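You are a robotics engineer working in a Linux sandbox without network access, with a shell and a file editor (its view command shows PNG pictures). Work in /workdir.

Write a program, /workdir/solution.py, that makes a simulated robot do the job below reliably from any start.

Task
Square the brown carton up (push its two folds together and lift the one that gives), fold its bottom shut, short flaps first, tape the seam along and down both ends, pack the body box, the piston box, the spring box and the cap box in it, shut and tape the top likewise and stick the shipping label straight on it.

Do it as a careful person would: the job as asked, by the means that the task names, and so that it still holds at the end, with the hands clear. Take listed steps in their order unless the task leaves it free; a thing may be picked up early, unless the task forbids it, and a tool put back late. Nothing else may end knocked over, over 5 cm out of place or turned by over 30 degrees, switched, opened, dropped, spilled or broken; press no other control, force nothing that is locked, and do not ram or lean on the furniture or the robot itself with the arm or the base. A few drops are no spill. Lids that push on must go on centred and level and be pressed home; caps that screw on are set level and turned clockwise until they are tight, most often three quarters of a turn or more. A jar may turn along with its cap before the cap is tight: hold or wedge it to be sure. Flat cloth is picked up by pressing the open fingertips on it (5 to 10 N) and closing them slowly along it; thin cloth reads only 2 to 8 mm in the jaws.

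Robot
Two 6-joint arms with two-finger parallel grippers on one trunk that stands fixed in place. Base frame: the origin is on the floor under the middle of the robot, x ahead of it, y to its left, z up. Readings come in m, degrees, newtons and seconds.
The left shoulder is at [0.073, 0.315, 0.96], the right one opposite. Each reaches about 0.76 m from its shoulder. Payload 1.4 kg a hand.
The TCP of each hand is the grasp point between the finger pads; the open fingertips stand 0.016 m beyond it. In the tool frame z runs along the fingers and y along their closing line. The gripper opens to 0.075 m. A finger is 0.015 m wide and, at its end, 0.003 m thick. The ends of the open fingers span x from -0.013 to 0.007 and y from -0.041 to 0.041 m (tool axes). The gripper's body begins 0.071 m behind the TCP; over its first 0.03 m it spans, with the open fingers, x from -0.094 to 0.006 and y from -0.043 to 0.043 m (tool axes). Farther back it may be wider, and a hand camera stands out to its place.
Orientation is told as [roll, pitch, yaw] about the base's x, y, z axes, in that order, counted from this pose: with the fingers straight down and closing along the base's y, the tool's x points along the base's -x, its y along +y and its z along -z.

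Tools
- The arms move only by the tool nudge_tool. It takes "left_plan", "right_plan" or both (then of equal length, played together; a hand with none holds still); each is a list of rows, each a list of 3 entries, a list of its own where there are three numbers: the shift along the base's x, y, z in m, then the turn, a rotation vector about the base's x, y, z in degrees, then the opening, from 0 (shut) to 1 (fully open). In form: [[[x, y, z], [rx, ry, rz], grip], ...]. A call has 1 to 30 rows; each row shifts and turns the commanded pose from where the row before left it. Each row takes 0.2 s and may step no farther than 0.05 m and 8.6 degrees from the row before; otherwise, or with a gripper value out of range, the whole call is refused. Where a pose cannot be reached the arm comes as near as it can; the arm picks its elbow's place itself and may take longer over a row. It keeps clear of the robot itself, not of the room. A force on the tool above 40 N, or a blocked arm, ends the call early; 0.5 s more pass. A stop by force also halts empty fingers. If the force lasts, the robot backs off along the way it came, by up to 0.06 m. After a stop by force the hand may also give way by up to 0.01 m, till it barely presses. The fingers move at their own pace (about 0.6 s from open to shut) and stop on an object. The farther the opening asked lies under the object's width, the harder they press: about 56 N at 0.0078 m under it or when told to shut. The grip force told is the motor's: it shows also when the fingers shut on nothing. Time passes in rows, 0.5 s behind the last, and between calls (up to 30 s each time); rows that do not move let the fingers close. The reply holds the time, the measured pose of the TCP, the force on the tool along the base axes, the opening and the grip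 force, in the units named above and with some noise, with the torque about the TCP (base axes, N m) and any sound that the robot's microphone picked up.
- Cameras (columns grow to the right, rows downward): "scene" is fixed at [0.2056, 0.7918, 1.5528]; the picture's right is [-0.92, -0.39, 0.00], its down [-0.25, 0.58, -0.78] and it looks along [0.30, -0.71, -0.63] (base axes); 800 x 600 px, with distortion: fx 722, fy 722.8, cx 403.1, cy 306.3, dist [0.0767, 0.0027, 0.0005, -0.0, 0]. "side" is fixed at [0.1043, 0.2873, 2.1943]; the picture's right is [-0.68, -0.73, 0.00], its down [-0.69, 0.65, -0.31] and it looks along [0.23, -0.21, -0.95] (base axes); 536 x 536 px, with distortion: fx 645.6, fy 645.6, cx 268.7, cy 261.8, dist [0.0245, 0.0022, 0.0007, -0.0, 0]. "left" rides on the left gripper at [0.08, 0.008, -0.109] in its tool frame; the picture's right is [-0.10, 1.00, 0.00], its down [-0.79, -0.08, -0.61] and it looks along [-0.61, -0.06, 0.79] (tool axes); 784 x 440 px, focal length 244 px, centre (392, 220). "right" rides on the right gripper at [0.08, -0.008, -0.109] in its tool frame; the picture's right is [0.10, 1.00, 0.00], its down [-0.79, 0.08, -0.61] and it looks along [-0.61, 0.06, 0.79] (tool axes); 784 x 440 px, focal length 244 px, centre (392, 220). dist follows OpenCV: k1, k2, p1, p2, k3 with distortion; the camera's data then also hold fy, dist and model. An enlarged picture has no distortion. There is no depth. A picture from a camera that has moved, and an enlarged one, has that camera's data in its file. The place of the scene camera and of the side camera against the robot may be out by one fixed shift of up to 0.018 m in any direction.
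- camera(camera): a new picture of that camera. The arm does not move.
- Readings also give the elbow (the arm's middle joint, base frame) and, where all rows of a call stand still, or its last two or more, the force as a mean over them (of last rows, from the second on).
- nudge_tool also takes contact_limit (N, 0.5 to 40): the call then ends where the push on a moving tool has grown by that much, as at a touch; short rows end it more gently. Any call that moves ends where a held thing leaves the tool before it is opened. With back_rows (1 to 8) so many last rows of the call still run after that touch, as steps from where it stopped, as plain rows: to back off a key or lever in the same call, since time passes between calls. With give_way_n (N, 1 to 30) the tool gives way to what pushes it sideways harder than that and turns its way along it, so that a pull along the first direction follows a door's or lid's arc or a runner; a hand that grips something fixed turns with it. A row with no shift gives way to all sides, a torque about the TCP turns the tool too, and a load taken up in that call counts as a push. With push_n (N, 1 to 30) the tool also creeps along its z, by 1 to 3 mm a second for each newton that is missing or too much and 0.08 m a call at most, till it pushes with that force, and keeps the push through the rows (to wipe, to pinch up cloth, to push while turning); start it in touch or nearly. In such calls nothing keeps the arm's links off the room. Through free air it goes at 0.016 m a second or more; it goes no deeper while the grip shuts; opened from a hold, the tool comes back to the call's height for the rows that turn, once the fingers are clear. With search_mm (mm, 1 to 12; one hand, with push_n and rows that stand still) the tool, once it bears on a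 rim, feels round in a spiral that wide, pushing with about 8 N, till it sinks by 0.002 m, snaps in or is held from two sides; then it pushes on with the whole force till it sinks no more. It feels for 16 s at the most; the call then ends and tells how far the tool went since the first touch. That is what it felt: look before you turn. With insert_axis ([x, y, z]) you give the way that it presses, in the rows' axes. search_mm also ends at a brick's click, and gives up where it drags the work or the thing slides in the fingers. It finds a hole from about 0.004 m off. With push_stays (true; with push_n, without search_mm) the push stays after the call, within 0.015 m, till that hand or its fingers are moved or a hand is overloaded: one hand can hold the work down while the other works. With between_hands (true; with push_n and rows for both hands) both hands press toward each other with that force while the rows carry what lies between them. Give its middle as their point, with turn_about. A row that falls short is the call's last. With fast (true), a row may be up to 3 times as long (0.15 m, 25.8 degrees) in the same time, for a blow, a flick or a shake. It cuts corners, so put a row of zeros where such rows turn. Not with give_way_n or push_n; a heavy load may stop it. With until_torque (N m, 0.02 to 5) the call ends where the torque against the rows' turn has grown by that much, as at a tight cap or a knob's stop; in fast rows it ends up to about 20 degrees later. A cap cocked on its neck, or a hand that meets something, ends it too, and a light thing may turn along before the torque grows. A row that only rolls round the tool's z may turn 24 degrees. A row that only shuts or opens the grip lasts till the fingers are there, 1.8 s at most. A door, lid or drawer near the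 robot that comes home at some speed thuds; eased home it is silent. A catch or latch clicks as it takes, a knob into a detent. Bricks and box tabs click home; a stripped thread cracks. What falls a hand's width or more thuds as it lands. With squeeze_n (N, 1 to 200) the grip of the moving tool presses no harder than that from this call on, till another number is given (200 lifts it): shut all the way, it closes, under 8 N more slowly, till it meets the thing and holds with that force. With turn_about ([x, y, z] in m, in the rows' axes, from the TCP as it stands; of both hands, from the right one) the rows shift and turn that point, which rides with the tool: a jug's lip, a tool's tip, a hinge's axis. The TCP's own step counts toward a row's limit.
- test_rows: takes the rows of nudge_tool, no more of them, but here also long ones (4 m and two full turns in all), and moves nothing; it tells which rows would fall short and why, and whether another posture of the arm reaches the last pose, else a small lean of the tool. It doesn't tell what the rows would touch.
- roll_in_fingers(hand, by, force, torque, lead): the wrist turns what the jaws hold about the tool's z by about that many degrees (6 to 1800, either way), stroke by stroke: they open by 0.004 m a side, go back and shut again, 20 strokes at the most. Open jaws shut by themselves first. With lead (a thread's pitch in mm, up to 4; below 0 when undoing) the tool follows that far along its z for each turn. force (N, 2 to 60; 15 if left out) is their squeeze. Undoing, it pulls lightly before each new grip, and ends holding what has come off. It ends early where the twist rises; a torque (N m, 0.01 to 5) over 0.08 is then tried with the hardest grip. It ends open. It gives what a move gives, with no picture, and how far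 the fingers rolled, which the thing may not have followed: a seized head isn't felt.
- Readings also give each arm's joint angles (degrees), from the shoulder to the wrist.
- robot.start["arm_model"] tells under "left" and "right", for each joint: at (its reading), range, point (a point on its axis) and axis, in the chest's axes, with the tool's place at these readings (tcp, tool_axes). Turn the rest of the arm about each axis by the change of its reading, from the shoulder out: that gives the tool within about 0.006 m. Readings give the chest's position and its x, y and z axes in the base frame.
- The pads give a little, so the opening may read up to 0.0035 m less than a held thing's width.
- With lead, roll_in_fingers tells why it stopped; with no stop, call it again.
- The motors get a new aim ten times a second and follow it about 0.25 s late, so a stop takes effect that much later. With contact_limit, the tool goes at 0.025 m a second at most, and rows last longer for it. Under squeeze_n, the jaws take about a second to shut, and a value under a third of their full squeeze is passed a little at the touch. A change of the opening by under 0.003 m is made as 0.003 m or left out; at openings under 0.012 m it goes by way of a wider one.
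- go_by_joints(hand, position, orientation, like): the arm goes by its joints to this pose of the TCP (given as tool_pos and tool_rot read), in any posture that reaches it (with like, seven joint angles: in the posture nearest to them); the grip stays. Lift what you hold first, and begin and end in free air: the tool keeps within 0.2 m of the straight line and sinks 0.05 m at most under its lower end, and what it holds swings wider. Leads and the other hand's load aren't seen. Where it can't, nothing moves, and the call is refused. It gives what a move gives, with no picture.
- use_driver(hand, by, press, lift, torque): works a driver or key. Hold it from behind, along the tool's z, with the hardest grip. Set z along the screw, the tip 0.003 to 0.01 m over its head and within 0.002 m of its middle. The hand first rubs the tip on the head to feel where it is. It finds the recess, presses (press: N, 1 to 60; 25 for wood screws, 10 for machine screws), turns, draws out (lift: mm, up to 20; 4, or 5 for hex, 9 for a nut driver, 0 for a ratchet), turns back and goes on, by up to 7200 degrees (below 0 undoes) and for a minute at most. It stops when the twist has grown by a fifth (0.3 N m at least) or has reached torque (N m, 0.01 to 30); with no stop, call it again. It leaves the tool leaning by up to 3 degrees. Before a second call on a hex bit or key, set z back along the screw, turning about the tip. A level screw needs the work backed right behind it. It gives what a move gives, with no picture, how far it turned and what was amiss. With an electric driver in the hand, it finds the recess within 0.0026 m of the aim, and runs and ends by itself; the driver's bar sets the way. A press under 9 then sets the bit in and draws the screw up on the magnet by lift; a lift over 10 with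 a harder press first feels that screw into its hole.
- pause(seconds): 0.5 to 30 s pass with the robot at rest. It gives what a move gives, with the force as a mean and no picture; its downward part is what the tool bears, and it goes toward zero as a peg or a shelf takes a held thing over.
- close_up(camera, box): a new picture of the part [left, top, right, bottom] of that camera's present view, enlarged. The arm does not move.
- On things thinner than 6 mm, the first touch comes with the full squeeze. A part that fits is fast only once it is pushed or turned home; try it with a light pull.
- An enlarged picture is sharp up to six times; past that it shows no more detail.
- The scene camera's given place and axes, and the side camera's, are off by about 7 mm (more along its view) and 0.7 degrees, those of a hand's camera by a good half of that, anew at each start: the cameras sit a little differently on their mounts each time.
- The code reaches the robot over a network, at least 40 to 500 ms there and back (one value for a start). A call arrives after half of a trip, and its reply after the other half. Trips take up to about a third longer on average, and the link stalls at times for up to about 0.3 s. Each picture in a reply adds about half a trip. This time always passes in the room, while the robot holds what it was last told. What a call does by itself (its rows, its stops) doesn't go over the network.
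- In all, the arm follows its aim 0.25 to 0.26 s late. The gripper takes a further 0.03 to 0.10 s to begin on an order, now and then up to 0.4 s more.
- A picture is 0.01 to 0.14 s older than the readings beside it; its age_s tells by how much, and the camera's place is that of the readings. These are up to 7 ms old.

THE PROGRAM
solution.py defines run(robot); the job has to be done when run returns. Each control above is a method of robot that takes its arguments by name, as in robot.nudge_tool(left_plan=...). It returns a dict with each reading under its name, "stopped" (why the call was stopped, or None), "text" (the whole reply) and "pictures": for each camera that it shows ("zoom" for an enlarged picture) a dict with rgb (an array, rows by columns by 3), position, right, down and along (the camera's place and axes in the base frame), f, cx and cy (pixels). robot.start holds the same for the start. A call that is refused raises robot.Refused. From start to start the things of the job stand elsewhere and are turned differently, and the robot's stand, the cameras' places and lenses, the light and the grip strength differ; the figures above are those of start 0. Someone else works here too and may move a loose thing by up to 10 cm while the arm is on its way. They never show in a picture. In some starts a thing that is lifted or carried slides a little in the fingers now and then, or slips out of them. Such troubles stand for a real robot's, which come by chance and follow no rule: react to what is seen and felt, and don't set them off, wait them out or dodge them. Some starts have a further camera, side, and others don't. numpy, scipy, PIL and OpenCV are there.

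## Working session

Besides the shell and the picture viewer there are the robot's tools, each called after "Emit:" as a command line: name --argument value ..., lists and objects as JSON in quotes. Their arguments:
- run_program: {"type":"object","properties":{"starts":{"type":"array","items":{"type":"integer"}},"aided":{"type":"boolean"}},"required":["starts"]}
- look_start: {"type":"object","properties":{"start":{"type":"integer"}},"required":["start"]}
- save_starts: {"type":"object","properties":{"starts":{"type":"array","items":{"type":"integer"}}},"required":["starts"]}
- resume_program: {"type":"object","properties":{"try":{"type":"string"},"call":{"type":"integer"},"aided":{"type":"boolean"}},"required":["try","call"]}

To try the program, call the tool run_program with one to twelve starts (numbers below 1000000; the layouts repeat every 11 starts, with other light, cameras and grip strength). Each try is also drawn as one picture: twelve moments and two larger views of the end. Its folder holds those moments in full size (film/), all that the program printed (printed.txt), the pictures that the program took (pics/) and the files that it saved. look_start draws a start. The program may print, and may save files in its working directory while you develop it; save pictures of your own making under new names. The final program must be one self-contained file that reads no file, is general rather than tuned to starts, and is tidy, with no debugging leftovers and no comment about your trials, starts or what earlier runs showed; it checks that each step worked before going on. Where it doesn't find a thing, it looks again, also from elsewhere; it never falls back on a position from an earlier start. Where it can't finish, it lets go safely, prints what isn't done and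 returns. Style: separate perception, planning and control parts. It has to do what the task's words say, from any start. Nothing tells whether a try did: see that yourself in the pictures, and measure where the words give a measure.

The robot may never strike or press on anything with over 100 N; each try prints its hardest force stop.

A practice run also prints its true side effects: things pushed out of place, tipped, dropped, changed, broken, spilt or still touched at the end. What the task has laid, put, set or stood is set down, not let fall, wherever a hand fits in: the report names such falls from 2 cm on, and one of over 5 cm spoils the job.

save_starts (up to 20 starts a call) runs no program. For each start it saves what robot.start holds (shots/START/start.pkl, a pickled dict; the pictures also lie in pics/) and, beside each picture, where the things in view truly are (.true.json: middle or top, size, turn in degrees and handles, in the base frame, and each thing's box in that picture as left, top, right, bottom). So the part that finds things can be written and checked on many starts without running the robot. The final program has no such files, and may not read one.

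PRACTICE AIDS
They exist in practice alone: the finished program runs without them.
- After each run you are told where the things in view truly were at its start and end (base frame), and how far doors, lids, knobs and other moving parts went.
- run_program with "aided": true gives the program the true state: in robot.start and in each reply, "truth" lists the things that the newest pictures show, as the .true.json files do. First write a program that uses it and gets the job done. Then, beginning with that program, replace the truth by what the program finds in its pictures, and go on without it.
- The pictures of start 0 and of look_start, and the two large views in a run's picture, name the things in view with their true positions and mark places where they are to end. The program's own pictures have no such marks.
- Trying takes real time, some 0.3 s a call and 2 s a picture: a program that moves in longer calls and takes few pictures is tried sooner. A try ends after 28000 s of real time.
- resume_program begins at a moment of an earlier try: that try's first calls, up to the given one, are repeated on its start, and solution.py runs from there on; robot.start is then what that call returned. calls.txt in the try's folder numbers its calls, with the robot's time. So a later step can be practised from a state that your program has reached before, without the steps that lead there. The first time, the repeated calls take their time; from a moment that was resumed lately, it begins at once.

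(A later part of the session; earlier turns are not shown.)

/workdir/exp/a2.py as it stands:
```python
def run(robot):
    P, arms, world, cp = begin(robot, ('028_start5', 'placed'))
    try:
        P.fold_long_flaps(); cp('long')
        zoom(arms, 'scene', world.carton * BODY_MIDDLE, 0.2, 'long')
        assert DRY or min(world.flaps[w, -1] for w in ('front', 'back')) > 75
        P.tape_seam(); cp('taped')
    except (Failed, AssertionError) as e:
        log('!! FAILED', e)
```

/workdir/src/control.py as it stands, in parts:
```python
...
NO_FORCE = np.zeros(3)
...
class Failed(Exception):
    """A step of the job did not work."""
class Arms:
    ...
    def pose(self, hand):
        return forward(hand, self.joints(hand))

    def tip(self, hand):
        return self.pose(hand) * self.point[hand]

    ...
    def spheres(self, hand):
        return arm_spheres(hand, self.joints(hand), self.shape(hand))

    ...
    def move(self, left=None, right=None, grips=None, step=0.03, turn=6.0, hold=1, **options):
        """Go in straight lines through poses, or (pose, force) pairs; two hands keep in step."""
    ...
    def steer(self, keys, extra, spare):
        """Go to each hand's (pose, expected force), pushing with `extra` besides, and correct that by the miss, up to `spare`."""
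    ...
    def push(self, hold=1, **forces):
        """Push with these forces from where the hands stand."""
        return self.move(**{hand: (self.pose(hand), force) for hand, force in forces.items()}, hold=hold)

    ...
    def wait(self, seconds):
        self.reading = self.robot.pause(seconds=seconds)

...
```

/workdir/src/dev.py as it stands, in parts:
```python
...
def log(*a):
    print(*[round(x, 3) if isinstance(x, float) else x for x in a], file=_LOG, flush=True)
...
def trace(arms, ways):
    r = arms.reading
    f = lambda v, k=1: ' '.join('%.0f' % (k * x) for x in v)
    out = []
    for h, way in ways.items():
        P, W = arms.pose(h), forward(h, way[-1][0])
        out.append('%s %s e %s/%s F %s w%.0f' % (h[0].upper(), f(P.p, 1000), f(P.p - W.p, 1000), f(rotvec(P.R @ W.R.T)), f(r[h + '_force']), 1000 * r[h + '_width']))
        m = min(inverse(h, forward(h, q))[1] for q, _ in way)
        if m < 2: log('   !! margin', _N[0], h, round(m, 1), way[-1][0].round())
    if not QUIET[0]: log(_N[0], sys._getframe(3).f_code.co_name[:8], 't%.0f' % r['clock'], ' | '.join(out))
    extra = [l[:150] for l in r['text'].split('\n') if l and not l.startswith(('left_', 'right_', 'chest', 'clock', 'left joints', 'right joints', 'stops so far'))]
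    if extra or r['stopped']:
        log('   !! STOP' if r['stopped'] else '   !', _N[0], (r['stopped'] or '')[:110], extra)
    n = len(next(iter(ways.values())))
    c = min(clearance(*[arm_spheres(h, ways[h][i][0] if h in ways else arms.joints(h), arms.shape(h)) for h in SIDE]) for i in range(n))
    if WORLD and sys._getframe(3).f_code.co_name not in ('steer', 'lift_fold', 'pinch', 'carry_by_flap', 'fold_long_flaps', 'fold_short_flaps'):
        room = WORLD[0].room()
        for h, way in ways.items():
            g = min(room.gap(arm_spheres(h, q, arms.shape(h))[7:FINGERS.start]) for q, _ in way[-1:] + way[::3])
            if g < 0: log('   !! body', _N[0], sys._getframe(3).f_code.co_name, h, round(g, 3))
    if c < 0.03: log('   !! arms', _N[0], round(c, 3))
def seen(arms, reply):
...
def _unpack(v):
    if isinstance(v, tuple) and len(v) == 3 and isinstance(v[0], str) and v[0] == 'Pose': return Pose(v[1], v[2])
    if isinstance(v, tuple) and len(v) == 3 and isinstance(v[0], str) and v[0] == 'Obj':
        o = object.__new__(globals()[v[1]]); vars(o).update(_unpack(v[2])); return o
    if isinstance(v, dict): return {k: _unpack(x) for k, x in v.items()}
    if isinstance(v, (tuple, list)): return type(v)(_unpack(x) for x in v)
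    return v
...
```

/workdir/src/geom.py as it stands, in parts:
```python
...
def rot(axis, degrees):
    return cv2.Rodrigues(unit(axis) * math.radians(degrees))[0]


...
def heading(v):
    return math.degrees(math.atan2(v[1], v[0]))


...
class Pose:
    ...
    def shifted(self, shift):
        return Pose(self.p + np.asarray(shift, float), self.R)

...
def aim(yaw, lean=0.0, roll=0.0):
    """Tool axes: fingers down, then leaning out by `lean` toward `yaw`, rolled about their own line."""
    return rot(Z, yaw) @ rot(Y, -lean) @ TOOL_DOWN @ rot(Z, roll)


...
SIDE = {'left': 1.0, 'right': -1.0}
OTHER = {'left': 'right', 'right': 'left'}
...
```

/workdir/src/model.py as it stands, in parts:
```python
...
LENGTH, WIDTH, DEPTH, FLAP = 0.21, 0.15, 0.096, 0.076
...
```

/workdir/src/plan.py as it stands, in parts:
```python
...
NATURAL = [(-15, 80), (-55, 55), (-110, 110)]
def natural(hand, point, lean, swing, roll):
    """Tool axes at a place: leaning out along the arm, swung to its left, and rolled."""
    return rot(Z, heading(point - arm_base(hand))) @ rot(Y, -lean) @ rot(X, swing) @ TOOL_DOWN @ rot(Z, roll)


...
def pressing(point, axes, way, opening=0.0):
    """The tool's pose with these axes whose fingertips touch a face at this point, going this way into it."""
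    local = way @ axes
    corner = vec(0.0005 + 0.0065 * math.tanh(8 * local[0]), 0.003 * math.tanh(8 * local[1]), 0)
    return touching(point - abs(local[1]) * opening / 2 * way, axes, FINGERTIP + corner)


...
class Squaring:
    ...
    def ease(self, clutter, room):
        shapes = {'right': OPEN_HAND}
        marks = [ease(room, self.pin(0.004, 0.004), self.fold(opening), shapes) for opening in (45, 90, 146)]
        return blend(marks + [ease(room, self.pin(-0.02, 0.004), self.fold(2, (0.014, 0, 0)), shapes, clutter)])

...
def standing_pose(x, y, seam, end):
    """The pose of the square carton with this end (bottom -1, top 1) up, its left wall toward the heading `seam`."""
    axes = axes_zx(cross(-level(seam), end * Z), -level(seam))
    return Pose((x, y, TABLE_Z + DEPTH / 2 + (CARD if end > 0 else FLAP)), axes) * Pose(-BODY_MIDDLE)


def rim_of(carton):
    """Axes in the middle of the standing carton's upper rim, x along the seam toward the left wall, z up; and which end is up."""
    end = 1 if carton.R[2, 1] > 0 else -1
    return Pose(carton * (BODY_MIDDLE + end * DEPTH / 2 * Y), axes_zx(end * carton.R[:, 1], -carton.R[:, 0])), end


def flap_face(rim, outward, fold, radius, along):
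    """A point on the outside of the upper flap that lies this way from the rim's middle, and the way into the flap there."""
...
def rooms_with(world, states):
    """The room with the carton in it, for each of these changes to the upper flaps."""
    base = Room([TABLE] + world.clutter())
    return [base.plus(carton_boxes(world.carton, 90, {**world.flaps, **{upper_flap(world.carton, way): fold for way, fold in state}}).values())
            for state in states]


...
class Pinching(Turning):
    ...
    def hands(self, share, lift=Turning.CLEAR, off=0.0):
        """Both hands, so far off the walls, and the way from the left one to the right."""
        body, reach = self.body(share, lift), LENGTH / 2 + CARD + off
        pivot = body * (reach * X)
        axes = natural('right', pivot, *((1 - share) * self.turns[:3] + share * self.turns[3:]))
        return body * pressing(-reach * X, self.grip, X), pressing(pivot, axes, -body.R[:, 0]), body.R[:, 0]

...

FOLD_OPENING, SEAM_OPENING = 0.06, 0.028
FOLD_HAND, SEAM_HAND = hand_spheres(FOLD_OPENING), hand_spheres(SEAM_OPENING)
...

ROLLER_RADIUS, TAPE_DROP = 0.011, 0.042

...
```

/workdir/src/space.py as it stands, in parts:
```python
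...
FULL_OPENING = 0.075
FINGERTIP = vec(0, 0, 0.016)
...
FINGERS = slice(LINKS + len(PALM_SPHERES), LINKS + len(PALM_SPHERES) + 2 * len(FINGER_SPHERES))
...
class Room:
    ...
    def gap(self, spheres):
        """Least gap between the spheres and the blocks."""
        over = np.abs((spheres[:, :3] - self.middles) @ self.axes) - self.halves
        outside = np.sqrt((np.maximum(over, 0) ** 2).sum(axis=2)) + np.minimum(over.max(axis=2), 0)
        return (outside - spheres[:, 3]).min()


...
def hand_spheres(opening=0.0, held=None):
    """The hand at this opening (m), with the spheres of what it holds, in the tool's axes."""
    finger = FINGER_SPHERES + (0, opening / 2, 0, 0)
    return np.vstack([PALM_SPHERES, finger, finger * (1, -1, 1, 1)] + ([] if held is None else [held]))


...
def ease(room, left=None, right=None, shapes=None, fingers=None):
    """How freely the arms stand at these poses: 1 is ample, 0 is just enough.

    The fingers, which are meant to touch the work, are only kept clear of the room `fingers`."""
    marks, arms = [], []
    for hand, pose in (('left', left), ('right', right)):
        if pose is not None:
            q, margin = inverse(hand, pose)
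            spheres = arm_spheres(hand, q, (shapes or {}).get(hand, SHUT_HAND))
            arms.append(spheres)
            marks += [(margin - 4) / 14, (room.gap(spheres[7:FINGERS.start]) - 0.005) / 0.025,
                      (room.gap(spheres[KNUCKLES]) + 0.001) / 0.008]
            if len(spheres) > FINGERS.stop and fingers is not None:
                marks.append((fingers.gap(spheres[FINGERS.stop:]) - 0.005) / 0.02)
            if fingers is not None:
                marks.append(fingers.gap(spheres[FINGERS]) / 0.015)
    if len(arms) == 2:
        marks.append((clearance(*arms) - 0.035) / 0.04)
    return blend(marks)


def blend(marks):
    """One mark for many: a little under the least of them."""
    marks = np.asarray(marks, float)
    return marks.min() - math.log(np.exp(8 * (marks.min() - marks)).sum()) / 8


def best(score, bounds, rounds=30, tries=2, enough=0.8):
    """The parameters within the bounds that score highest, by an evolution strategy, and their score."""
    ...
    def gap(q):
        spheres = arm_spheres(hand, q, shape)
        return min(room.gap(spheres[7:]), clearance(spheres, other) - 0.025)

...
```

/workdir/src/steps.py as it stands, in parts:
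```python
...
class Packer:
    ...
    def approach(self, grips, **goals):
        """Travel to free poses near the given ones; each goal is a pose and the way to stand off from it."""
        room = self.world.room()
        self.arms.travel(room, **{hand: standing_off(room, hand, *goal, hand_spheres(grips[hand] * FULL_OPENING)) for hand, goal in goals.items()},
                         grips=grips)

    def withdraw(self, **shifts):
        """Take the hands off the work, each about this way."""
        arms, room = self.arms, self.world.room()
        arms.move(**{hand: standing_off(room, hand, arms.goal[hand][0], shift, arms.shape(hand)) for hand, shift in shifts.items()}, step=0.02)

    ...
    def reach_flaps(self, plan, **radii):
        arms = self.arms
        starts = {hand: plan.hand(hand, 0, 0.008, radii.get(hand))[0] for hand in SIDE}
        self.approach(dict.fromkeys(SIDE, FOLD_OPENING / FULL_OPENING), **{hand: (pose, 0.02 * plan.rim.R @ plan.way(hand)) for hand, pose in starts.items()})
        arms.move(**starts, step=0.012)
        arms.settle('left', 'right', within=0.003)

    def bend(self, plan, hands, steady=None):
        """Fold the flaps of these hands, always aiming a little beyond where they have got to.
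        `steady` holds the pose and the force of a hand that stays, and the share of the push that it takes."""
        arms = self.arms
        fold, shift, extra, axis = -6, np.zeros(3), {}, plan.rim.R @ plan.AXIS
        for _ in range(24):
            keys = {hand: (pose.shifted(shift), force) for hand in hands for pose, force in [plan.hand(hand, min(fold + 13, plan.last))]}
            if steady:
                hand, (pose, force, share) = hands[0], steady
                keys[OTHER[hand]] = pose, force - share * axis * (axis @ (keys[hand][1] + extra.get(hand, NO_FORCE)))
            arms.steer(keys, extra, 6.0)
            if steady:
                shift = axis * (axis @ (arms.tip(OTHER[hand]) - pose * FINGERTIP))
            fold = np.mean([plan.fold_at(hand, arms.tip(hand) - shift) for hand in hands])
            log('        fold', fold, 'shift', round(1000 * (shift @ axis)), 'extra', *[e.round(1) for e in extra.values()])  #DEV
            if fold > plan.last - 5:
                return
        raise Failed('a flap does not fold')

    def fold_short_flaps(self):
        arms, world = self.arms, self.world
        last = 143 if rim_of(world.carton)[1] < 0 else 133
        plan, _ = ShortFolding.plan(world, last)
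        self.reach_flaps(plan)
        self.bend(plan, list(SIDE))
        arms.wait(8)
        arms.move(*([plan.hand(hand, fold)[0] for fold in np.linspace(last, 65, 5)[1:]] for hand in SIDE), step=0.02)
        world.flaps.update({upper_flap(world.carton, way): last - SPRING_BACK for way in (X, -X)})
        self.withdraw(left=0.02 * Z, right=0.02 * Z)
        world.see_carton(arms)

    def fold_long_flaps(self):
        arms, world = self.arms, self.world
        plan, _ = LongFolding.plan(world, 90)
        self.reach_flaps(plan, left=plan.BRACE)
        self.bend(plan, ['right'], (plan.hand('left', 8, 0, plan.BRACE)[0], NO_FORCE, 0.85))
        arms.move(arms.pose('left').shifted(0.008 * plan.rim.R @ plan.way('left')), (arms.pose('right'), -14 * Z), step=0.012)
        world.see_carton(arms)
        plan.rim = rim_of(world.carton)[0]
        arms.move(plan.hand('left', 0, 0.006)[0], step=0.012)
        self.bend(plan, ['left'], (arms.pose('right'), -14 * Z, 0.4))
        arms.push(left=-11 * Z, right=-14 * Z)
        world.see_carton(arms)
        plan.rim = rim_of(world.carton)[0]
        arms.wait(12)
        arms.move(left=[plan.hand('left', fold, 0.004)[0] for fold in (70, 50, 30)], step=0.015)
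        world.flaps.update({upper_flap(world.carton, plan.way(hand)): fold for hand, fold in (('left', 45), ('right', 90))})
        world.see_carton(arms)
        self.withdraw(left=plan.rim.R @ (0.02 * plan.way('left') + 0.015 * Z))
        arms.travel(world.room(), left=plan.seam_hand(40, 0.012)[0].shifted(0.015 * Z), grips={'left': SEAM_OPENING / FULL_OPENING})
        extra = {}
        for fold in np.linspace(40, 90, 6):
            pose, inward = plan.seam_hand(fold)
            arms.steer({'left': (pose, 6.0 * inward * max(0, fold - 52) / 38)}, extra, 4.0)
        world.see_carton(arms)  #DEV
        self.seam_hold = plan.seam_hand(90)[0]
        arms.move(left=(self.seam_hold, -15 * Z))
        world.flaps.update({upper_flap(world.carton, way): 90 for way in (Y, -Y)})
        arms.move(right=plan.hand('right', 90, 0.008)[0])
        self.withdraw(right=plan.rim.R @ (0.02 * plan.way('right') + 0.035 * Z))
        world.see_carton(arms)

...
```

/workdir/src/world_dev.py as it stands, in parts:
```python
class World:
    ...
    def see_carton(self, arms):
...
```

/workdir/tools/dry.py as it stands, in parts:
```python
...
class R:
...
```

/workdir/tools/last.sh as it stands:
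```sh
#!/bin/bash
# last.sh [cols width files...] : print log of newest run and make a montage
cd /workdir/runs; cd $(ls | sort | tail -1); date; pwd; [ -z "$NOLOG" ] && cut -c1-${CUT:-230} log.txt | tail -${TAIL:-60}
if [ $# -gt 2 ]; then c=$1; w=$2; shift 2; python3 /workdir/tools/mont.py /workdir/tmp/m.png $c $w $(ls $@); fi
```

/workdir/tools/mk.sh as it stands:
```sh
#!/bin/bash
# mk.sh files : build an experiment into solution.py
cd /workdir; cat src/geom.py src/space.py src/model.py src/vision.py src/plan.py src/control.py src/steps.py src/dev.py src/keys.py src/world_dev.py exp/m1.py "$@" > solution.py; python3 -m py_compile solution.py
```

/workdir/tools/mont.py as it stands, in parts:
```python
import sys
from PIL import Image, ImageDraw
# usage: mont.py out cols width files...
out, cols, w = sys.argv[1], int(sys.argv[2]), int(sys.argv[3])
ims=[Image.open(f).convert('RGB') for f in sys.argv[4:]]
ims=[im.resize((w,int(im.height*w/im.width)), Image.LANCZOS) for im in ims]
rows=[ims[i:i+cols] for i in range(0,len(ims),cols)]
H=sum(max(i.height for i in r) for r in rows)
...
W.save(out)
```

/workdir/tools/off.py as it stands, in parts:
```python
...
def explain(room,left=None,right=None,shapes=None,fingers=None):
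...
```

```bash
cd /workdir
python3 - <<'EOF'
p='/workdir/src/plan.py'; s=open(p).read()
a=s.index('FOLD_OPENING, SEAM_OPENING ='); b=s.index('ROLLER_RADIUS, TAPE_DROP')
s=s[:a]+'''SEAM_OPENING = 0.028
SEAM_HAND = hand_spheres(SEAM_OPENING)


class Folding:
    """Each hand pushes one of two opposite flaps in, so that the pushes cancel."""

    def __init__(self, world, last):
        self.rim, self.last, self.along = rim_of(world.carton)[0], last, 0.0

    def way(self, hand):
        """The way from the rim's middle to this hand's flap."""
        return self.AXIS * SIDE[hand] * np.sign(self.rim.R[1] @ self.AXIS)

    def hand(self, hand, fold, off=0.0, radius=None):
        """The hand so far off the flap at this fold, and the push that the flap takes there."""
        radius = radius or np.interp(fold, *self.RADII)
        point, inward = flap_face(self.rim, self.way(hand), fold, radius, self.along)
        return self.contact(hand, fold, point - off * inward, inward), inward * self.MOMENT / radius * np.clip(fold / 20, 0, 1)

    def fold_at(self, hand, tip):
        """The fold of the flap when the hand's fingertips are here."""
        folds = np.arange(-10, self.last + 10, 2)
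        return folds[np.argmin([np.linalg.norm(self.hand(hand, fold)[0] * FINGERTIP - tip) for fold in folds])]

    def marks(self, rooms):
        return [ease(room, *(self.hand(hand, fold)[0] for hand, fold in zip(SIDE, folds)), self.SHAPES) for folds, room in rooms.items()]

    @classmethod
    def plan(cls, world, last):
        stages = cls.stages(last)
        ways = [cls(world, last, *np.mean(cls.BOUNDS, axis=1)).way(hand) for hand in SIDE]
        rooms = dict(zip(stages, rooms_with(world, [zip(ways, folds) for folds in stages])))

        def score(*values):
            plan = cls(world, last, *values)
            return blend(plan.marks(rooms) + [1.2]) - plan.cost

        values, mark = best(score, cls.BOUNDS, 24, 2, 0.2)
        log('   plan fold', values.round(2), mark)  #DEV
        return cls(world, last, *values), mark


class ShortFolding(Folding):
    """Both short flaps go in together. The spread fingertips keep the walls square."""

    AXIS, MOMENT, RADII = X, 0.28, ((0, 90), (0.06, 0.06))
    OPENINGS = {'left': 0.06, 'right': 0.06}
    SHAPES = {hand: hand_spheres(opening) for hand, opening in OPENINGS.items()}
    BOUNDS = 2 * [(45, 68), (5, 58), (-20, 20), (-20, 20)]

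    def __init__(self, world, last, *values):
        super().__init__(world, last)
        self.leans = {'left': values[:4], 'right': values[4:]}
        self.cost = 0.008 * np.abs(values[2:4] + values[6:]).sum()

    @staticmethod
    def stages(last):
        return [(fold, fold) for fold in np.linspace(0, last, 4)]

    def contact(self, hand, fold, point, inward):
        lean, sideways = (np.interp(fold, (0, self.last), self.leans[hand][k:k + 2]) for k in (0, 2))
        axes = self.rim.R @ rot(self.way(hand), sideways) @ aim(heading(-self.way(hand)), lean)
        return pressing(point, axes, inward, self.OPENINGS[hand])


class LongFolding(Folding):
    """The right hand folds its flap with one finger and hooks the other over the carton's edge, while the left hand braces.
    Then the left hand folds its own, takes it anew, open across the seam, and ends with a finger on each flap."""

    AXIS, MOMENT, RADII, BRACE = Y, 0.42, ((55, 80), (0.061, 0.054)), 0.032
    OPENINGS = {'left': 0.0, 'right': 0.061}
    SHAPES = {hand: hand_spheres(opening) for hand, opening in OPENINGS.items()}
    BOUNDS = NATURAL + [(5, 50), (17, 24), (-15, 15), (-0.035, 0.0), (0.055, 0.082), (10, 42)]

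    def __init__(self, world, last, *values):
        super().__init__(world, last)
        self.near = -np.sign(self.rim.R[0, 0])
        self.along, self.place, self.lean = self.near * values[6], self.near * values[7], values[8]
        self.turns = {'left': natural('left', self.rim.p, *values[:3]), 'right': self.across('right', *values[3:6])}
        self.cost = 0.005 * abs(values[5]) + 3 * abs(values[6])

    @staticmethod
    def stages(last):
        return [(0, 0), (0, 45), (0, 90), (45, 90), (90, 90)]

    def across(self, hand, lean, tilt=0.0, twist=0.0):
        """Tool axes that close across the seam, leaning along it and tilted away from the other hand."""
        return self.rim.R @ rot(X, -self.way(hand)[1] * tilt) @ aim(heading(-self.near * X) + twist, lean)

    def contact(self, hand, fold, point, inward):
        axes = self.turns[hand]
        outward = axes[:, 1] * np.sign(axes[:, 1] @ self.rim.R @ self.way(hand))
        return pressing(point, axes, inward).shifted(self.OPENINGS[hand] / 2 * outward)

    def seam_hand(self, fold, off=0.0):
        """The left hand across the seam, with one finger so far off its flap at this fold, and the way into the flap."""
        way = self.way('left')
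        point, inward = flap_face(self.rim, way, fold, (WIDTH - SEAM_OPENING) / 2, self.place)
        return pressing(point - off * inward, self.across('left', self.lean), inward).shifted(-SEAM_OPENING / 2 * self.rim.R @ way), inward

    def marks(self, rooms):
        shapes, hook = {**self.SHAPES, 'left': SEAM_HAND}, self.hand('right', 90, 0, 0.06)[0]
        return super().marks(rooms) + [ease(rooms[90, 90], self.seam_hand(*stage)[0], hook, shapes) for stage in ((40, 0.01), (90, 0))] + [
            ease(rooms[0, 0], self.hand('left', 0, 0, self.BRACE)[0])]


'''+s[b:]
open(p,'w').write(s)

p='/workdir/src/steps.py'; s=open(p).read()
s=s.replace("self.approach(dict.fromkeys(SIDE, FOLD_OPENING / FULL_OPENING), **","self.approach({hand: opening / FULL_OPENING for hand, opening in plan.OPENINGS.items()}, **")
a=s.index("    def bend("); b=s.index("    def fold_short_flaps")
s=s[:a]+'''    def bend(self, plan, hands, steady=None):
        """Fold the flaps of these hands, always aiming a little beyond where they have got to.
        `steady` holds the pose and the force of the other hand if that stays; it takes up the push."""
        arms = self.arms
        fold, shift, strength, axis = -8, np.zeros(3), 0.9, plan.rim.R @ plan.AXIS
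        for _ in range(24):
            goal = min(fold + 12, plan.last)
            keys = {hand: (pose.shifted(shift), strength * force) for hand in hands for pose, force in [plan.hand(hand, goal)]}
            if steady:
                keys[OTHER[hands[0]]] = steady[0], steady[1] - axis * (axis @ keys[hands[0]][1])
            if not arms.move(**keys, hold=0):
                break
            if steady:
                shift = axis * (axis @ (arms.tip(OTHER[hands[0]]) - steady[0] * FINGERTIP))
            fold = np.mean([plan.fold_at(hand, arms.tip(hand) - shift) for hand in hands])
            strength = np.clip(strength + 0.018 * (goal - fold), 0.5, 1.8)
            log('        goal', goal, 'fold', fold, 'shift', round(1000 * (shift @ axis)), 'strength', strength)  #DEV
            self.world.see_carton(arms)  #DEV
            if fold > plan.last - 5:
                return
        raise Failed('a flap does not fold')

'''+s[b:]
a=s.index("        self.bend(plan, ['right'], "); b=s.index("        arms.wait(12)")
s=s[:a]+'''        self.bend(plan, ['right'], (plan.hand('left', 6, 0, plan.BRACE)[0], NO_FORCE))
        inward = -plan.rim.R @ plan.way('right')
        arms.move((arms.pose('left'), -4 * inward), (arms.pose('right').shifted(0.01 * inward), 4.5 * inward - 8 * Z), step=0.005)
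        world.see_carton(arms)  #DEV
        arms.move(arms.pose('left').shifted(0.006 * inward), (arms.pose('right'), -9 * Z), step=0.012)
        world.see_carton(arms)
        plan.rim = rim_of(world.carton)[0]
        arms.move(plan.hand('left', 0, 0.006)[0], step=0.012)
        self.bend(plan, ['left'], (arms.pose('right'), -9 * Z))
        arms.push(left=-9 * Z, right=-9 * Z)
        world.see_carton(arms)
        plan.rim = rim_of(world.carton)[0]
'''+s[b:]
s=s.replace("arms.move(right=plan.hand('right', 90, 0.008)[0])\n        self.withdraw(right=plan.rim.R @ (0.02 * plan.way('right') + 0.035 * Z))","arms.push(right=NO_FORCE)\n        arms.move(right=arms.pose('right').shifted(0.008 * Z - 0.012 * inward))\n        self.withdraw(right=0.035 * Z - 0.02 * inward)")
s=s.replace("            pose, inward = plan.seam_hand(fold)\n            arms.steer({'left': (pose, 6.0 * inward * max(0, fold - 52) / 38)}, extra, 4.0)","            pose, push = plan.seam_hand(fold)\n            arms.steer({'left': (pose, 6.0 * push * max(0, fold - 52) / 38)}, extra, 4.0)")
open(p,'w').write(s)
EOF
sed -i "s/not in ('steer', /not in ('steer', 'bend', 'push', /" src/dev.py
tools/mk.sh exp/a2.py && time python3 tools/dry.py 5 && grep plan tmp/dry/log.txt
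```

```text
   !! body 191 withdraw right -0.014
start 5 calls 96 t 101
   plan fold [ 64.06 -39.57 -61.22   6.74  24.     8.71  -0.     0.08  37.38] -0.092
   plan tape [ 10.48   9.75  56.68   0.07  80.   -44.16 -68.79] 0.339
real	0m14.657s
user	0m14.705s
sys	0m0.070s
```

```bash
cd /workdir && cat > tmp/q1.py <<'EOF'
exec(open('/workdir/tools/off.py').read())
S=_unpack(pickle.load(open('/workdir/runs/028_start5/cp_placed.pkl','rb'))); world=S['state']['packer'].world
for x,y,seam in ((0.47,0,158),(0.47,0,170),(0.47,0,180),(0.50,0,170),(0.44,0,170)):
  world.carton=standing_pose(x,y,seam,-1); print(x,y,seam)
  plan,m=LongFolding.plan(world,90)
  st=plan.stages(90); rooms=dict(zip(st,rooms_with(world,[zip([plan.way(h) for h in SIDE],f) for f in st])))
  print(np.round(plan.marks(rooms),2))
  if seam==158:
    for f,room in rooms.items(): explain(room,*(plan.hand(h,k)[0] for h,k in zip(SIDE,f)),plan.SHAPES)
EOF
python3 tmp/q1.py
```

```text
0.47 0 158
   plan fold [ 64.78 -39.65 -61.47   5.    24.     9.67   0.     0.08  35.15] -0.096
[ 1.41  1.41  1.02  0.46 -0.02  0.5   0.18  1.41]
      l q[6, 35, 88, 16, 26, 32] m24 room57(8) | r q[18, 20, 86, 54, 75, 34] m34 room62(0) arms160
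      l q[6, 35, 88, 16, 26, 32] m24 room57(8) | r q[22, 28, 78, 53, 76, 38] m35 room72(0) arms115
      l q[6, 35, 88, 16, 26, 32] m24 room57(8) | r q[24, 33, 79, 46, 77, 40] m42 room51(1) arms101
      l q[12, 33, 95, 3, 30, 41] m28 room54(0) | r q[24, 33, 79, 46, 77, 40] m42 room51(1) arms53
      l q[14, 36, 100, -7, 31, 43] m29 room18(0) | r q[24, 33, 79, 46, 77, 40] m42 room51(1) arms34
0.47 0 170
   plan fold [ 71.01 -21.86 -66.41   5.    24.     7.21  -0.     0.08  37.92] -0.089
[ 1.46  1.54  1.07  0.47 -0.01  0.52  0.13  1.67]
0.47 0 180
   plan fold [ 72.44 -15.32 -69.61   5.    24.     7.96   0.     0.07  38.86] -0.09
[ 0.75  0.88  1.06  0.47 -0.02  0.51  0.15  1.85]
0.5 0 170
   plan fold [ 70.5  -24.26 -67.42   5.    24.     8.02   0.     0.08  36.73] -0.088
[ 1.14  1.13  1.06  0.47 -0.02  0.51  0.15  1.67]
0.44 0 170
   plan fold [ 70.91 -22.57 -69.94   5.    24.     7.2    0.     0.07  38.45] -0.089
[ 1.64  1.74  1.07  0.47 -0.02  0.52  0.13  1.77]
```

```bash
cd /workdir && python3 - <<'EOF'
p='/workdir/src/space.py'; s=open(p).read()
s=s.replace('''            arms.append(spheres)
''','').replace('''                marks.append(fingers.gap(spheres[FINGERS]) / 0.015)
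''','''                marks.append(fingers.gap(spheres[FINGERS]) / 0.015)
            spheres[FINGERS, 3] -= 0.008
            arms.append(spheres)
''')
open(p,'w').write(s)
EOF
sed -i 's/if c < 0.03: log/if c < 0.02: log/' src/dev.py
tools/mk.sh exp/a2.py && time python3 tools/dry.py 5 && grep plan tmp/dry/log.txt
```

```text
   !! body 191 withdraw right -0.009
start 5 calls 96 t 100
   plan fold [ 54.54 -40.4  -49.56   9.72  23.82  15.     0.     0.08  42.  ] 0.187
   plan tape [ 11.72  12.77  55.18   0.07  80.   -41.56 -61.85] 0.527
real	0m14.555s
user	0m14.674s
sys	0m0.064s
```

Emit:
resume_program --try "028_start5" --call 147 --aided true

```text
start 5: the program ran to its end; ended at 306 s after 51 calls; force stops 0; side effects: carton is still touched; carton back bottom is still touched; carton front bottom is still touched; picture: runs/033_start5/film.png
truly, at the start (base frame, m): brown carton middle [0.545, 0.173, 0.742], turned -88.0 degrees; body box middle [0.437, 0.437, 0.762], turned -88.0 degrees; brown carton inside top [0.503, 0.172, 0.818], turned -88.0 degrees; piston box middle [0.437, 0.349, 0.762], turned -93.0 degrees; spring box middle [0.559, 0.437, 0.762], turned -91.0 degrees; cap box middle [0.559, 0.349, 0.762], turned -87.0 degrees; shipping label middle [0.433, -0.351, 0.815], turned -106.0 degrees; brown carton back bottom flap middle [0.464, 0.021, 0.751], turned to 0.0 degrees (shut 90.0, open 0.0); brown carton right bottom flap middle [0.468, -0.009, 0.744], turned to -0.0 degrees (shut 90.0, open 0.0); brown carton front bottom flap middle [0.459, 0.171, 0.742], turned to 0.0 degrees (shut 90.0, open 0.0); brown carton left bottom flap middle [0.462, 0.201, 0.748], turned to 0.0 degrees (shut 90.0, open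 0.0); brown carton back wall middle [0.55, 0.023, 0.751], turned to 178.0 degrees (shut 90.0, open 0.0); brown carton left wall middle [0.544, 0.203, 0.748], turned to 2.0 degrees (shut 90.0, open 0.0); red tape gun middle [0.538, -0.175, 0.769], turned -2.0 degrees; grey goods tray middle [0.498, 0.393, 0.745], turned -90.0 degrees; brown carton back top flap middle [0.636, 0.026, 0.751], turned to 0.0 degrees (shut 90.0, open 0.0)
truly, at the end (base frame, m): brown carton middle [0.454, -0.071, 0.864], turned -22.0 degrees; body box middle [0.437, 0.437, 0.762], turned -88.0 degrees; brown carton inside top [0.482, 0.001, 0.906], turned -22.0 degrees; piston box middle [0.437, 0.349, 0.762], turned -93.0 degrees; spring box middle [0.559, 0.437, 0.762], turned -91.0 degrees; cap box middle [0.559, 0.349, 0.762], turned -87.0 degrees; shipping label middle [0.433, -0.351, 0.815], turned -106.0 degrees; brown carton front bottom flap middle [0.467, -0.038, 0.927], turned to 66.7 degrees (shut 90.0, open 0.0); brown carton back bottom flap middle [0.511, 0.07, 0.95], turned to 2.2 degrees (shut 90.0, open 0.0); brown carton back wall middle [0.511, 0.072, 0.864], turned to 90.4 degrees (shut 90.0, open 0.0); brown carton left bottom flap middle [0.419, 0.026, 0.909], turned to 88.3 degrees (shut 90.0, open 0.0); brown carton right bottom flap middle [0.546, -0.025, 0.909], turned to 88.1 degrees (shut 90.0, open 0.0); brown carton left wall middle [0.383, 0.04, 0.864], turned to 89.6 degrees (shut 90.0, open 0.0); brown carton right wall middle [0.582, -0.039, 0.864], turned to 89.6 degrees (shut 90.0, open 0.0); brown carton front top flap middle [0.453, -0.071, 0.778], turned to -1.2 degrees (shut 90.0, open 0.0); brown carton back top flap middle [0.511, 0.07, 0.778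], turned to 3.1 degrees (shut 90.0, open 0.0)
truly, parts that move: brown carton back bottom flap turns from 90 (shut) to 0 (open) degrees: 0 at the start, -1.4 to 3.8 on the way, 2.2 at the end; brown carton right bottom flap turns from 90 (shut) to 0 (open) degrees: -0 at the start, -0 to 88.1 on the way, 88.1 at the end; brown carton front bottom flap turns from 90 (shut) to 0 (open) degrees: 0 at the start, -1.5 to 66.7 on the way, 66.7 at the end; brown carton left bottom flap turns from 90 (shut) to 0 (open) degrees: 0 at the start, 0 to 88.3 on the way, 88.3 at the end; brown carton back wall turns from 90 (shut) to 0 (open) degrees: 178 at the start, 90.3 to 178 on the way, 90.4 at the end; brown carton left wall turns from 90 (shut) to 0 (open) degrees: 2 at the start, 2 to 89.7 on the way, 89.6 at the end; brown carton back top flap turns from 90 (shut) to 0 (open) degrees: 0 at the start, 0 to 3.1 on the way, 3.1 at the end; brown carton right wall turns from 90 (shut) to 0 (open) degrees: 87.4 at the start, 87.4 to 89.7 on the way, 89.6 at the end
```

```bash
cd /workdir && TAIL=80 CUT=150 tools/last.sh | grep -v "!! body" | sed 's/ y \[.*\] open/ open/; s/ n 1.*//' | head -50
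```

```text
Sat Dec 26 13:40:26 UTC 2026
/workdir/runs/033_start5
   plan fold [ 54.54 -40.4  -49.56   9.72  23.82  15.     0.     0.08  42.  ] 0.187
148 approach t282 L 520 117 947 e -1 1 -3/-0 0 -0 F -0 -0 -0 w0 | R 422 -134 970 e -1 -1 -3/-0 1 -0 F 0 0 -0 w60
149 reach_fl t284 L 513 99 947 e -1 1 -3/0 0 0 F 1 -0 1 w0 | R 430 -117 969 e -0 -3 -3/-0 0 -0 F 2 0 0 w60
150 settle t285 L 512 98 949 e -2 0 -1/-0 1 -0 F -1 -0 -0 w0 | R 430 -116 972 e -0 -1 -1/-0 0 -0 F 0 -0 -1 w60
151 bend t285 L 507 85 950 e -3 -2 -0/-0 1 -0 F 2 1 0 w0 | R 435 -103 974 e -0 1 1/0 -0 0 F -2 -2 -0 w60
        goal 4 fold 8.0 shift 3 strength 0.828
   carton [ 0.447 -0.071  0.864] x [ 0.93 -0.37  0.  ] open 88 fb=2 lb=85 rb=83
153 bend t286 L 504 83 950 e -5 -4 0/-0 1 -1 F 4 4 1 w0 | R 442 -89 971 e -1 2 0/1 0 0 F -5 -5 1 w60
        goal 20.0 fold 24.0 shift 6 strength 0.756
   carton [ 0.449 -0.071  0.864] x [ 0.93 -0.37  0.  ] open 88 kb=4 fb=14 lb=85 rb=83
155 bend t287 L 504 84 949 e -5 -3 -1/-0 1 -0 F 1 2 -0 w0 | R 451 -78 966 e -0 1 1/1 0 1 F -3 -5 3 w60
        goal 36.0 fold 36.0 shift 5 strength 0.756
   carton [ 0.453 -0.073  0.863] x [ 0.93 -0.37  0.  ] open 90 kb=4 fb=27 lb=85 rb=83 kt=2
157 bend t288 L 505 84 949 e -4 -3 -1/-0 1 -0 F 1 3 1 w0 | R 455 -69 960 e -3 1 2/1 0 1 F -4 -4 4 w60
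        goal 48.0 fold 46.0 shift 4 strength 0.792
   carton [ 0.453 -0.072  0.863] x [ 0.93 -0.37 -0.  ] open 90 kb=4 fb=39 lb=86 rb=85 kt=2
159 bend t289 L 506 85 949 e -3 -2 -1/-0 0 -0 F -1 2 -2 w0 | R 459 -60 950 e -3 4 0/1 0 1 F -3 -4 4 w60
        goal 58.0 fold 58.0 shift 4 strength 0.792
   carton [ 0.453 -0.072  0.863] x [ 0.93 -0.37 -0.  ] open 90 kb=4 fb=51 lb=87 rb=87 kt=2
161 bend t290 L 505 85 948 e -4 -2 -2/0 0 -0 F 0 1 -0 w0 | R 462 -53 936 e -3 4 -3/1 1 1 F -3 -2 5 w60
        goal 70.0 fold 74.0 shift 4 strength 0.72
   carton [ 0.453 -0.073  0.863] x [ 0.93 -0.37 -0.  ] open 90 kb=3 fb=66 lb=88 rb=88 kt=2
163 bend t291 L 507 86 948 e -2 -1 -2/0 0 0 F 0 1 -1 w0 | R 462 -53 935 e -3 1 11/1 1 1 F -2 -3 14 w60
        goal 86.0 fold 74.0 shift 2 strength 0.936
   carton [ 0.453 -0.072  0.863] x [ 0.93 -0.37 -0.  ] open 90 kb=2 fb=66 lb=88 rb=88 kt=2
165 bend t292 L 507 86 948 e -2 -1 -2/0 0 0 F 2 2 -0 w0 | R 462 -52 935 e -4 0 10/1 0 0 F -4 -3 13 w60
        goal 86.0 fold 74.0 shift 2 strength 1.152
   carton [ 0.453 -0.072  0.863] x [ 0.93 -0.37 -0.  ] open 90 kb=2 fb=66 lb=88 rb=88 kt=2
167 bend t293 L 507 86 948 e -2 -1 -2/0 0 0 F 1 2 0 w0 | R 462 -52 934 e -4 0 10/1 0 0 F -2 -3 15 w60
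        goal 86.0 fold 76.0 shift 2 strength 1.332
   carton [ 0.453 -0.072  0.863] x [ 0.93 -0.37  0.  ] open 90 kb=2 fb=67 lb=88 rb=88 kt=2
169 bend t294 L 507 87 948 e -2 -0 -2/0 0 0 F 1 1 0 w0 | R 462 -52 934 e -4 -0 11/0 0 0 F -4 -4 18 w60
        goal 88.0 fold 76.0 shift 1 strength 1.548
   carton [ 0.453 -0.071  0.863] x [ 0.93 -0.37  0.  ] open 90 kb=2 fb=67 lb=88 rb=88 kt=3
171 bend t295 L 507 87 948 e -2 -0 -2/0 0 0 F 0 1 -0 w0 | R 462 -52 934 e -4 -1 11/0 0 0 F -2 -3 19 w60
        goal 88.0 fold 76.0 shift 1 strength 1.764
   carton [ 0.453 -0.071  0.863] x [ 0.93 -0.37 -0.  ] open 90 kb=2 fb=67 lb=88 rb=88 kt=3
173 bend t296 L 508 87 948 e -2 -0 -2/0 0 0 F 0 1 -0 w0 | R 462 -52 933 e -4 -1 10/0 0 0 F -2 -3 21 w60
        goal 88.0 fold 76.0 shift 1 strength 1.8
   carton [ 0.453 -0.071  0.863] x [ 0.93 -0.37 -0.  ] open 90 kb=2 fb=67 lb=88 rb=88 kt=3
175 bend t296 L 508 87 948 e -2 -0 -2/0 0 0 F 1 2 0 w0 | R 462 -52 933 e -4 -1 11/0 0 0 F -2 -3 20 w60
        goal 88.0 fold 76.0 shift 1 strength 1.8
   carton [ 0.454 -0.071  0.863] x [ 0.93 -0.37 -0.  ] open 90 kb=2 fb=67 lb=88 rb=88 kt=3
177 bend t298 L 508 87 948 e -2 -0 -2/0 0 0 F 0 1 0 w0 | R 462 -52 933 e -5 -1 10/0 0 0 F -2 -3 21 w60
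        goal 88.0 fold 76.0 shift 1 strength 1.8
   carton [ 0.454 -0.071  0.863] x [ 0.93 -0.37 -0.  ] open 90 kb=2 fb=67 lb=88 rb=88 kt=3
179 bend t298 L 508 87 948 e -2 -0 -2/0 0 0 F 0 1 0 w0 | R 462 -52 933 e -5 -1 10/0 0 0 F -0 -2 21 w60
        goal 88.0 fold 76.0 shift 1 strength 1.8
```

```bash
cd /workdir && python3 - <<'EOF'
p='/workdir/src/plan.py'; s=open(p).read()
s=s.replace("AXIS, MOMENT, RADII, BRACE = Y, 0.42, ((55, 80), (0.061, 0.054)), 0.032\n    OPENINGS = {'left': 0.0, 'right': 0.061}","AXIS, MOMENT, RADII, BRACE, HOOK = Y, 0.36, ((55, 80), (0.06, 0.054)), 0.032, 0.054\n    OPENINGS = {'left': 0.0, 'right': FULL_OPENING}")
s=s.replace("(17, 24), (-15, 15), (-0.035","(17, 24), (-10, 10), (-0.035")
s=s.replace("hook = {**self.SHAPES, 'left': SEAM_HAND}, self.hand('right', 90, 0, 0.06)[0]","hook = {**self.SHAPES, 'left': SEAM_HAND}, self.hand('right', 90)[0]")
open(p,'w').write(s)
p='/workdir/src/steps.py'; s=open(p).read()
s=s.replace("plan.hand('left', 6, 0, plan.BRACE)[0], NO_FORCE","plan.hand('left', 8, 0, plan.BRACE)[0], NO_FORCE")
a=s.index("        arms.move((arms.pose('left'), -4 * inward)"); b=s.index("        world.see_carton(arms)  #DEV\n        arms.move(arms.pose('left').shifted(0.006")
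s=s[:a]+'''        arms.push(left=NO_FORCE, right=-8 * Z)
        hook = arms.pose('right')
        hook = hook.shifted((FULL_OPENING - plan.HOOK) / 2 * np.sign(hook.R[:, 1] @ inward) * hook.R[:, 1])
        arms.move((arms.pose('left'), -4 * inward), (hook, 4 * inward - 8 * Z), {'right': plan.HOOK / FULL_OPENING}, step=0.005)
'''+s[b:]
s=s.replace("for _ in range(24):\n            goal","for _ in range(16):\n            goal")
open(p,'w').write(s)
EOF
tools/mk.sh exp/a2.py && time python3 tools/dry.py 5 && grep plan tmp/dry/log.txt
```

```text
   !! body 192 withdraw right -0.022
start 5 calls 97 t 102
   plan fold [ 56.15 -36.35 -56.01   5.78  24.     8.88  -0.     0.07  39.54] 0.271
   plan tape [ 10.83   6.34  56.33   0.07  75.71 -42.01 -66.27] 0.528
real	0m11.348s
user	0m11.476s
sys	0m0.065s
```

Emit:
resume_program --try "028_start5" --call 147 --aided true

```text
start 5: the program ran to its end; ended at 403 s after 117 calls; force stops 0; side effects: tape gun is still touched; picture: runs/034_start5/film.png
truly, at the start (base frame, m): brown carton middle [0.545, 0.173, 0.742], turned -88.0 degrees; body box middle [0.437, 0.437, 0.762], turned -88.0 degrees; brown carton inside top [0.503, 0.172, 0.818], turned -88.0 degrees; piston box middle [0.437, 0.349, 0.762], turned -93.0 degrees; spring box middle [0.559, 0.437, 0.762], turned -91.0 degrees; cap box middle [0.559, 0.349, 0.762], turned -87.0 degrees; shipping label middle [0.433, -0.351, 0.815], turned -106.0 degrees; brown carton back bottom flap middle [0.464, 0.021, 0.751], turned to 0.0 degrees (shut 90.0, open 0.0); brown carton right bottom flap middle [0.468, -0.009, 0.744], turned to -0.0 degrees (shut 90.0, open 0.0); brown carton front bottom flap middle [0.459, 0.171, 0.742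], turned to 0.0 degrees (shut 90.0, open 0.0); brown carton left bottom flap middle [0.462, 0.201, 0.748], turned to 0.0 degrees (shut 90.0, open 0.0); brown carton back wall middle [0.55, 0.023, 0.751], turned to 178.0 degrees (shut 90.0, open 0.0); brown carton left wall middle [0.544, 0.203, 0.748], turned to 2.0 degrees (shut 90.0, open 0.0); red tape gun middle [0.538, -0.175, 0.769], turned -2.0 degrees; grey goods tray middle [0.498, 0.393, 0.745], turned -90.0 degrees; brown carton back top flap middle [0.636, 0.026, 0.751], turned to 0.0 degrees (shut 90.0, open 0.0)
truly, at the end (base frame, m): brown carton middle [0.469, -0.063, 0.864], turned -15.0 degrees; body box middle [0.437, 0.437, 0.762], turned -88.0 degrees; brown carton inside top [0.489, 0.011, 0.906], turned -15.0 degrees; piston box middle [0.437, 0.349, 0.762], turned -93.0 degrees; spring box middle [0.559, 0.437, 0.762], turned -91.0 degrees; cap box middle [0.559, 0.349, 0.762], turned -87.0 degrees; shipping label middle [0.433, -0.351, 0.815], turned -106.0 degrees; red tape gun middle [0.318, 0.062, 1.107], turned -20.0 degrees; brown carton left bottom flap middle [0.424, 0.028, 0.908], turned to 89.9 degrees (shut 90.0, open 0.0); brown carton back bottom flap middle [0.503, 0.048, 0.912], turned to 90.2 degrees (shut 90.0, open 0.0); brown carton left wall middle [0.388, 0.039, 0.864], turned to 88.5 degrees (shut 90.0, open 0.0); brown carton back wall middle [0.512, 0.084, 0.864], turned to 91.5 degrees (shut 90.0, open 0.0); brown carton front bottom flap middle [0.479, -0.026, 0.912], turned to 90.1 degrees (shut 90.0, open 0.0); brown carton right bottom flap middle [0.557, -0.006, 0.908], turned to 89.9 degrees (shut 90.0, open 0.0); brown carton left top flap middle [0.388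, 0.039, 0.782], turned to -0.0 degrees (shut 90.0, open 0.0); brown carton back top flap middle [0.512, 0.084, 0.778], turned to 0.5 degrees (shut 90.0, open 0.0)
truly, parts that move: brown carton back bottom flap turns from 90 (shut) to 0 (open) degrees: 0 at the start, -1.4 to 90.3 on the way, 90.2 at the end; brown carton right bottom flap turns from 90 (shut) to 0 (open) degrees: -0 at the start, -0 to 90.2 on the way, 89.9 at the end; brown carton front bottom flap turns from 90 (shut) to 0 (open) degrees: 0 at the start, -1.5 to 90.4 on the way, 90.1 at the end; brown carton left bottom flap turns from 90 (shut) to 0 (open) degrees: 0 at the start, 0 to 90.1 on the way, 89.9 at the end; brown carton back wall turns from 90 (shut) to 0 (open) degrees: 178 at the start, 90.9 to 178 on the way, 91.5 at the end; brown carton left wall turns from 90 (shut) to 0 (open) degrees: 2 at the start, 2 to 89.1 on the way, 88.5 at the end; brown carton back top flap turns from 90 (shut) to 0 (open) degrees: 0 at the start, 0 to 2.5 on the way, 0.5 at the end; brown carton right wall turns from 90 (shut) to 0 (open) degrees: 87.4 at the start, 87.4 to 89.1 on the way, 88.4 at the end
```

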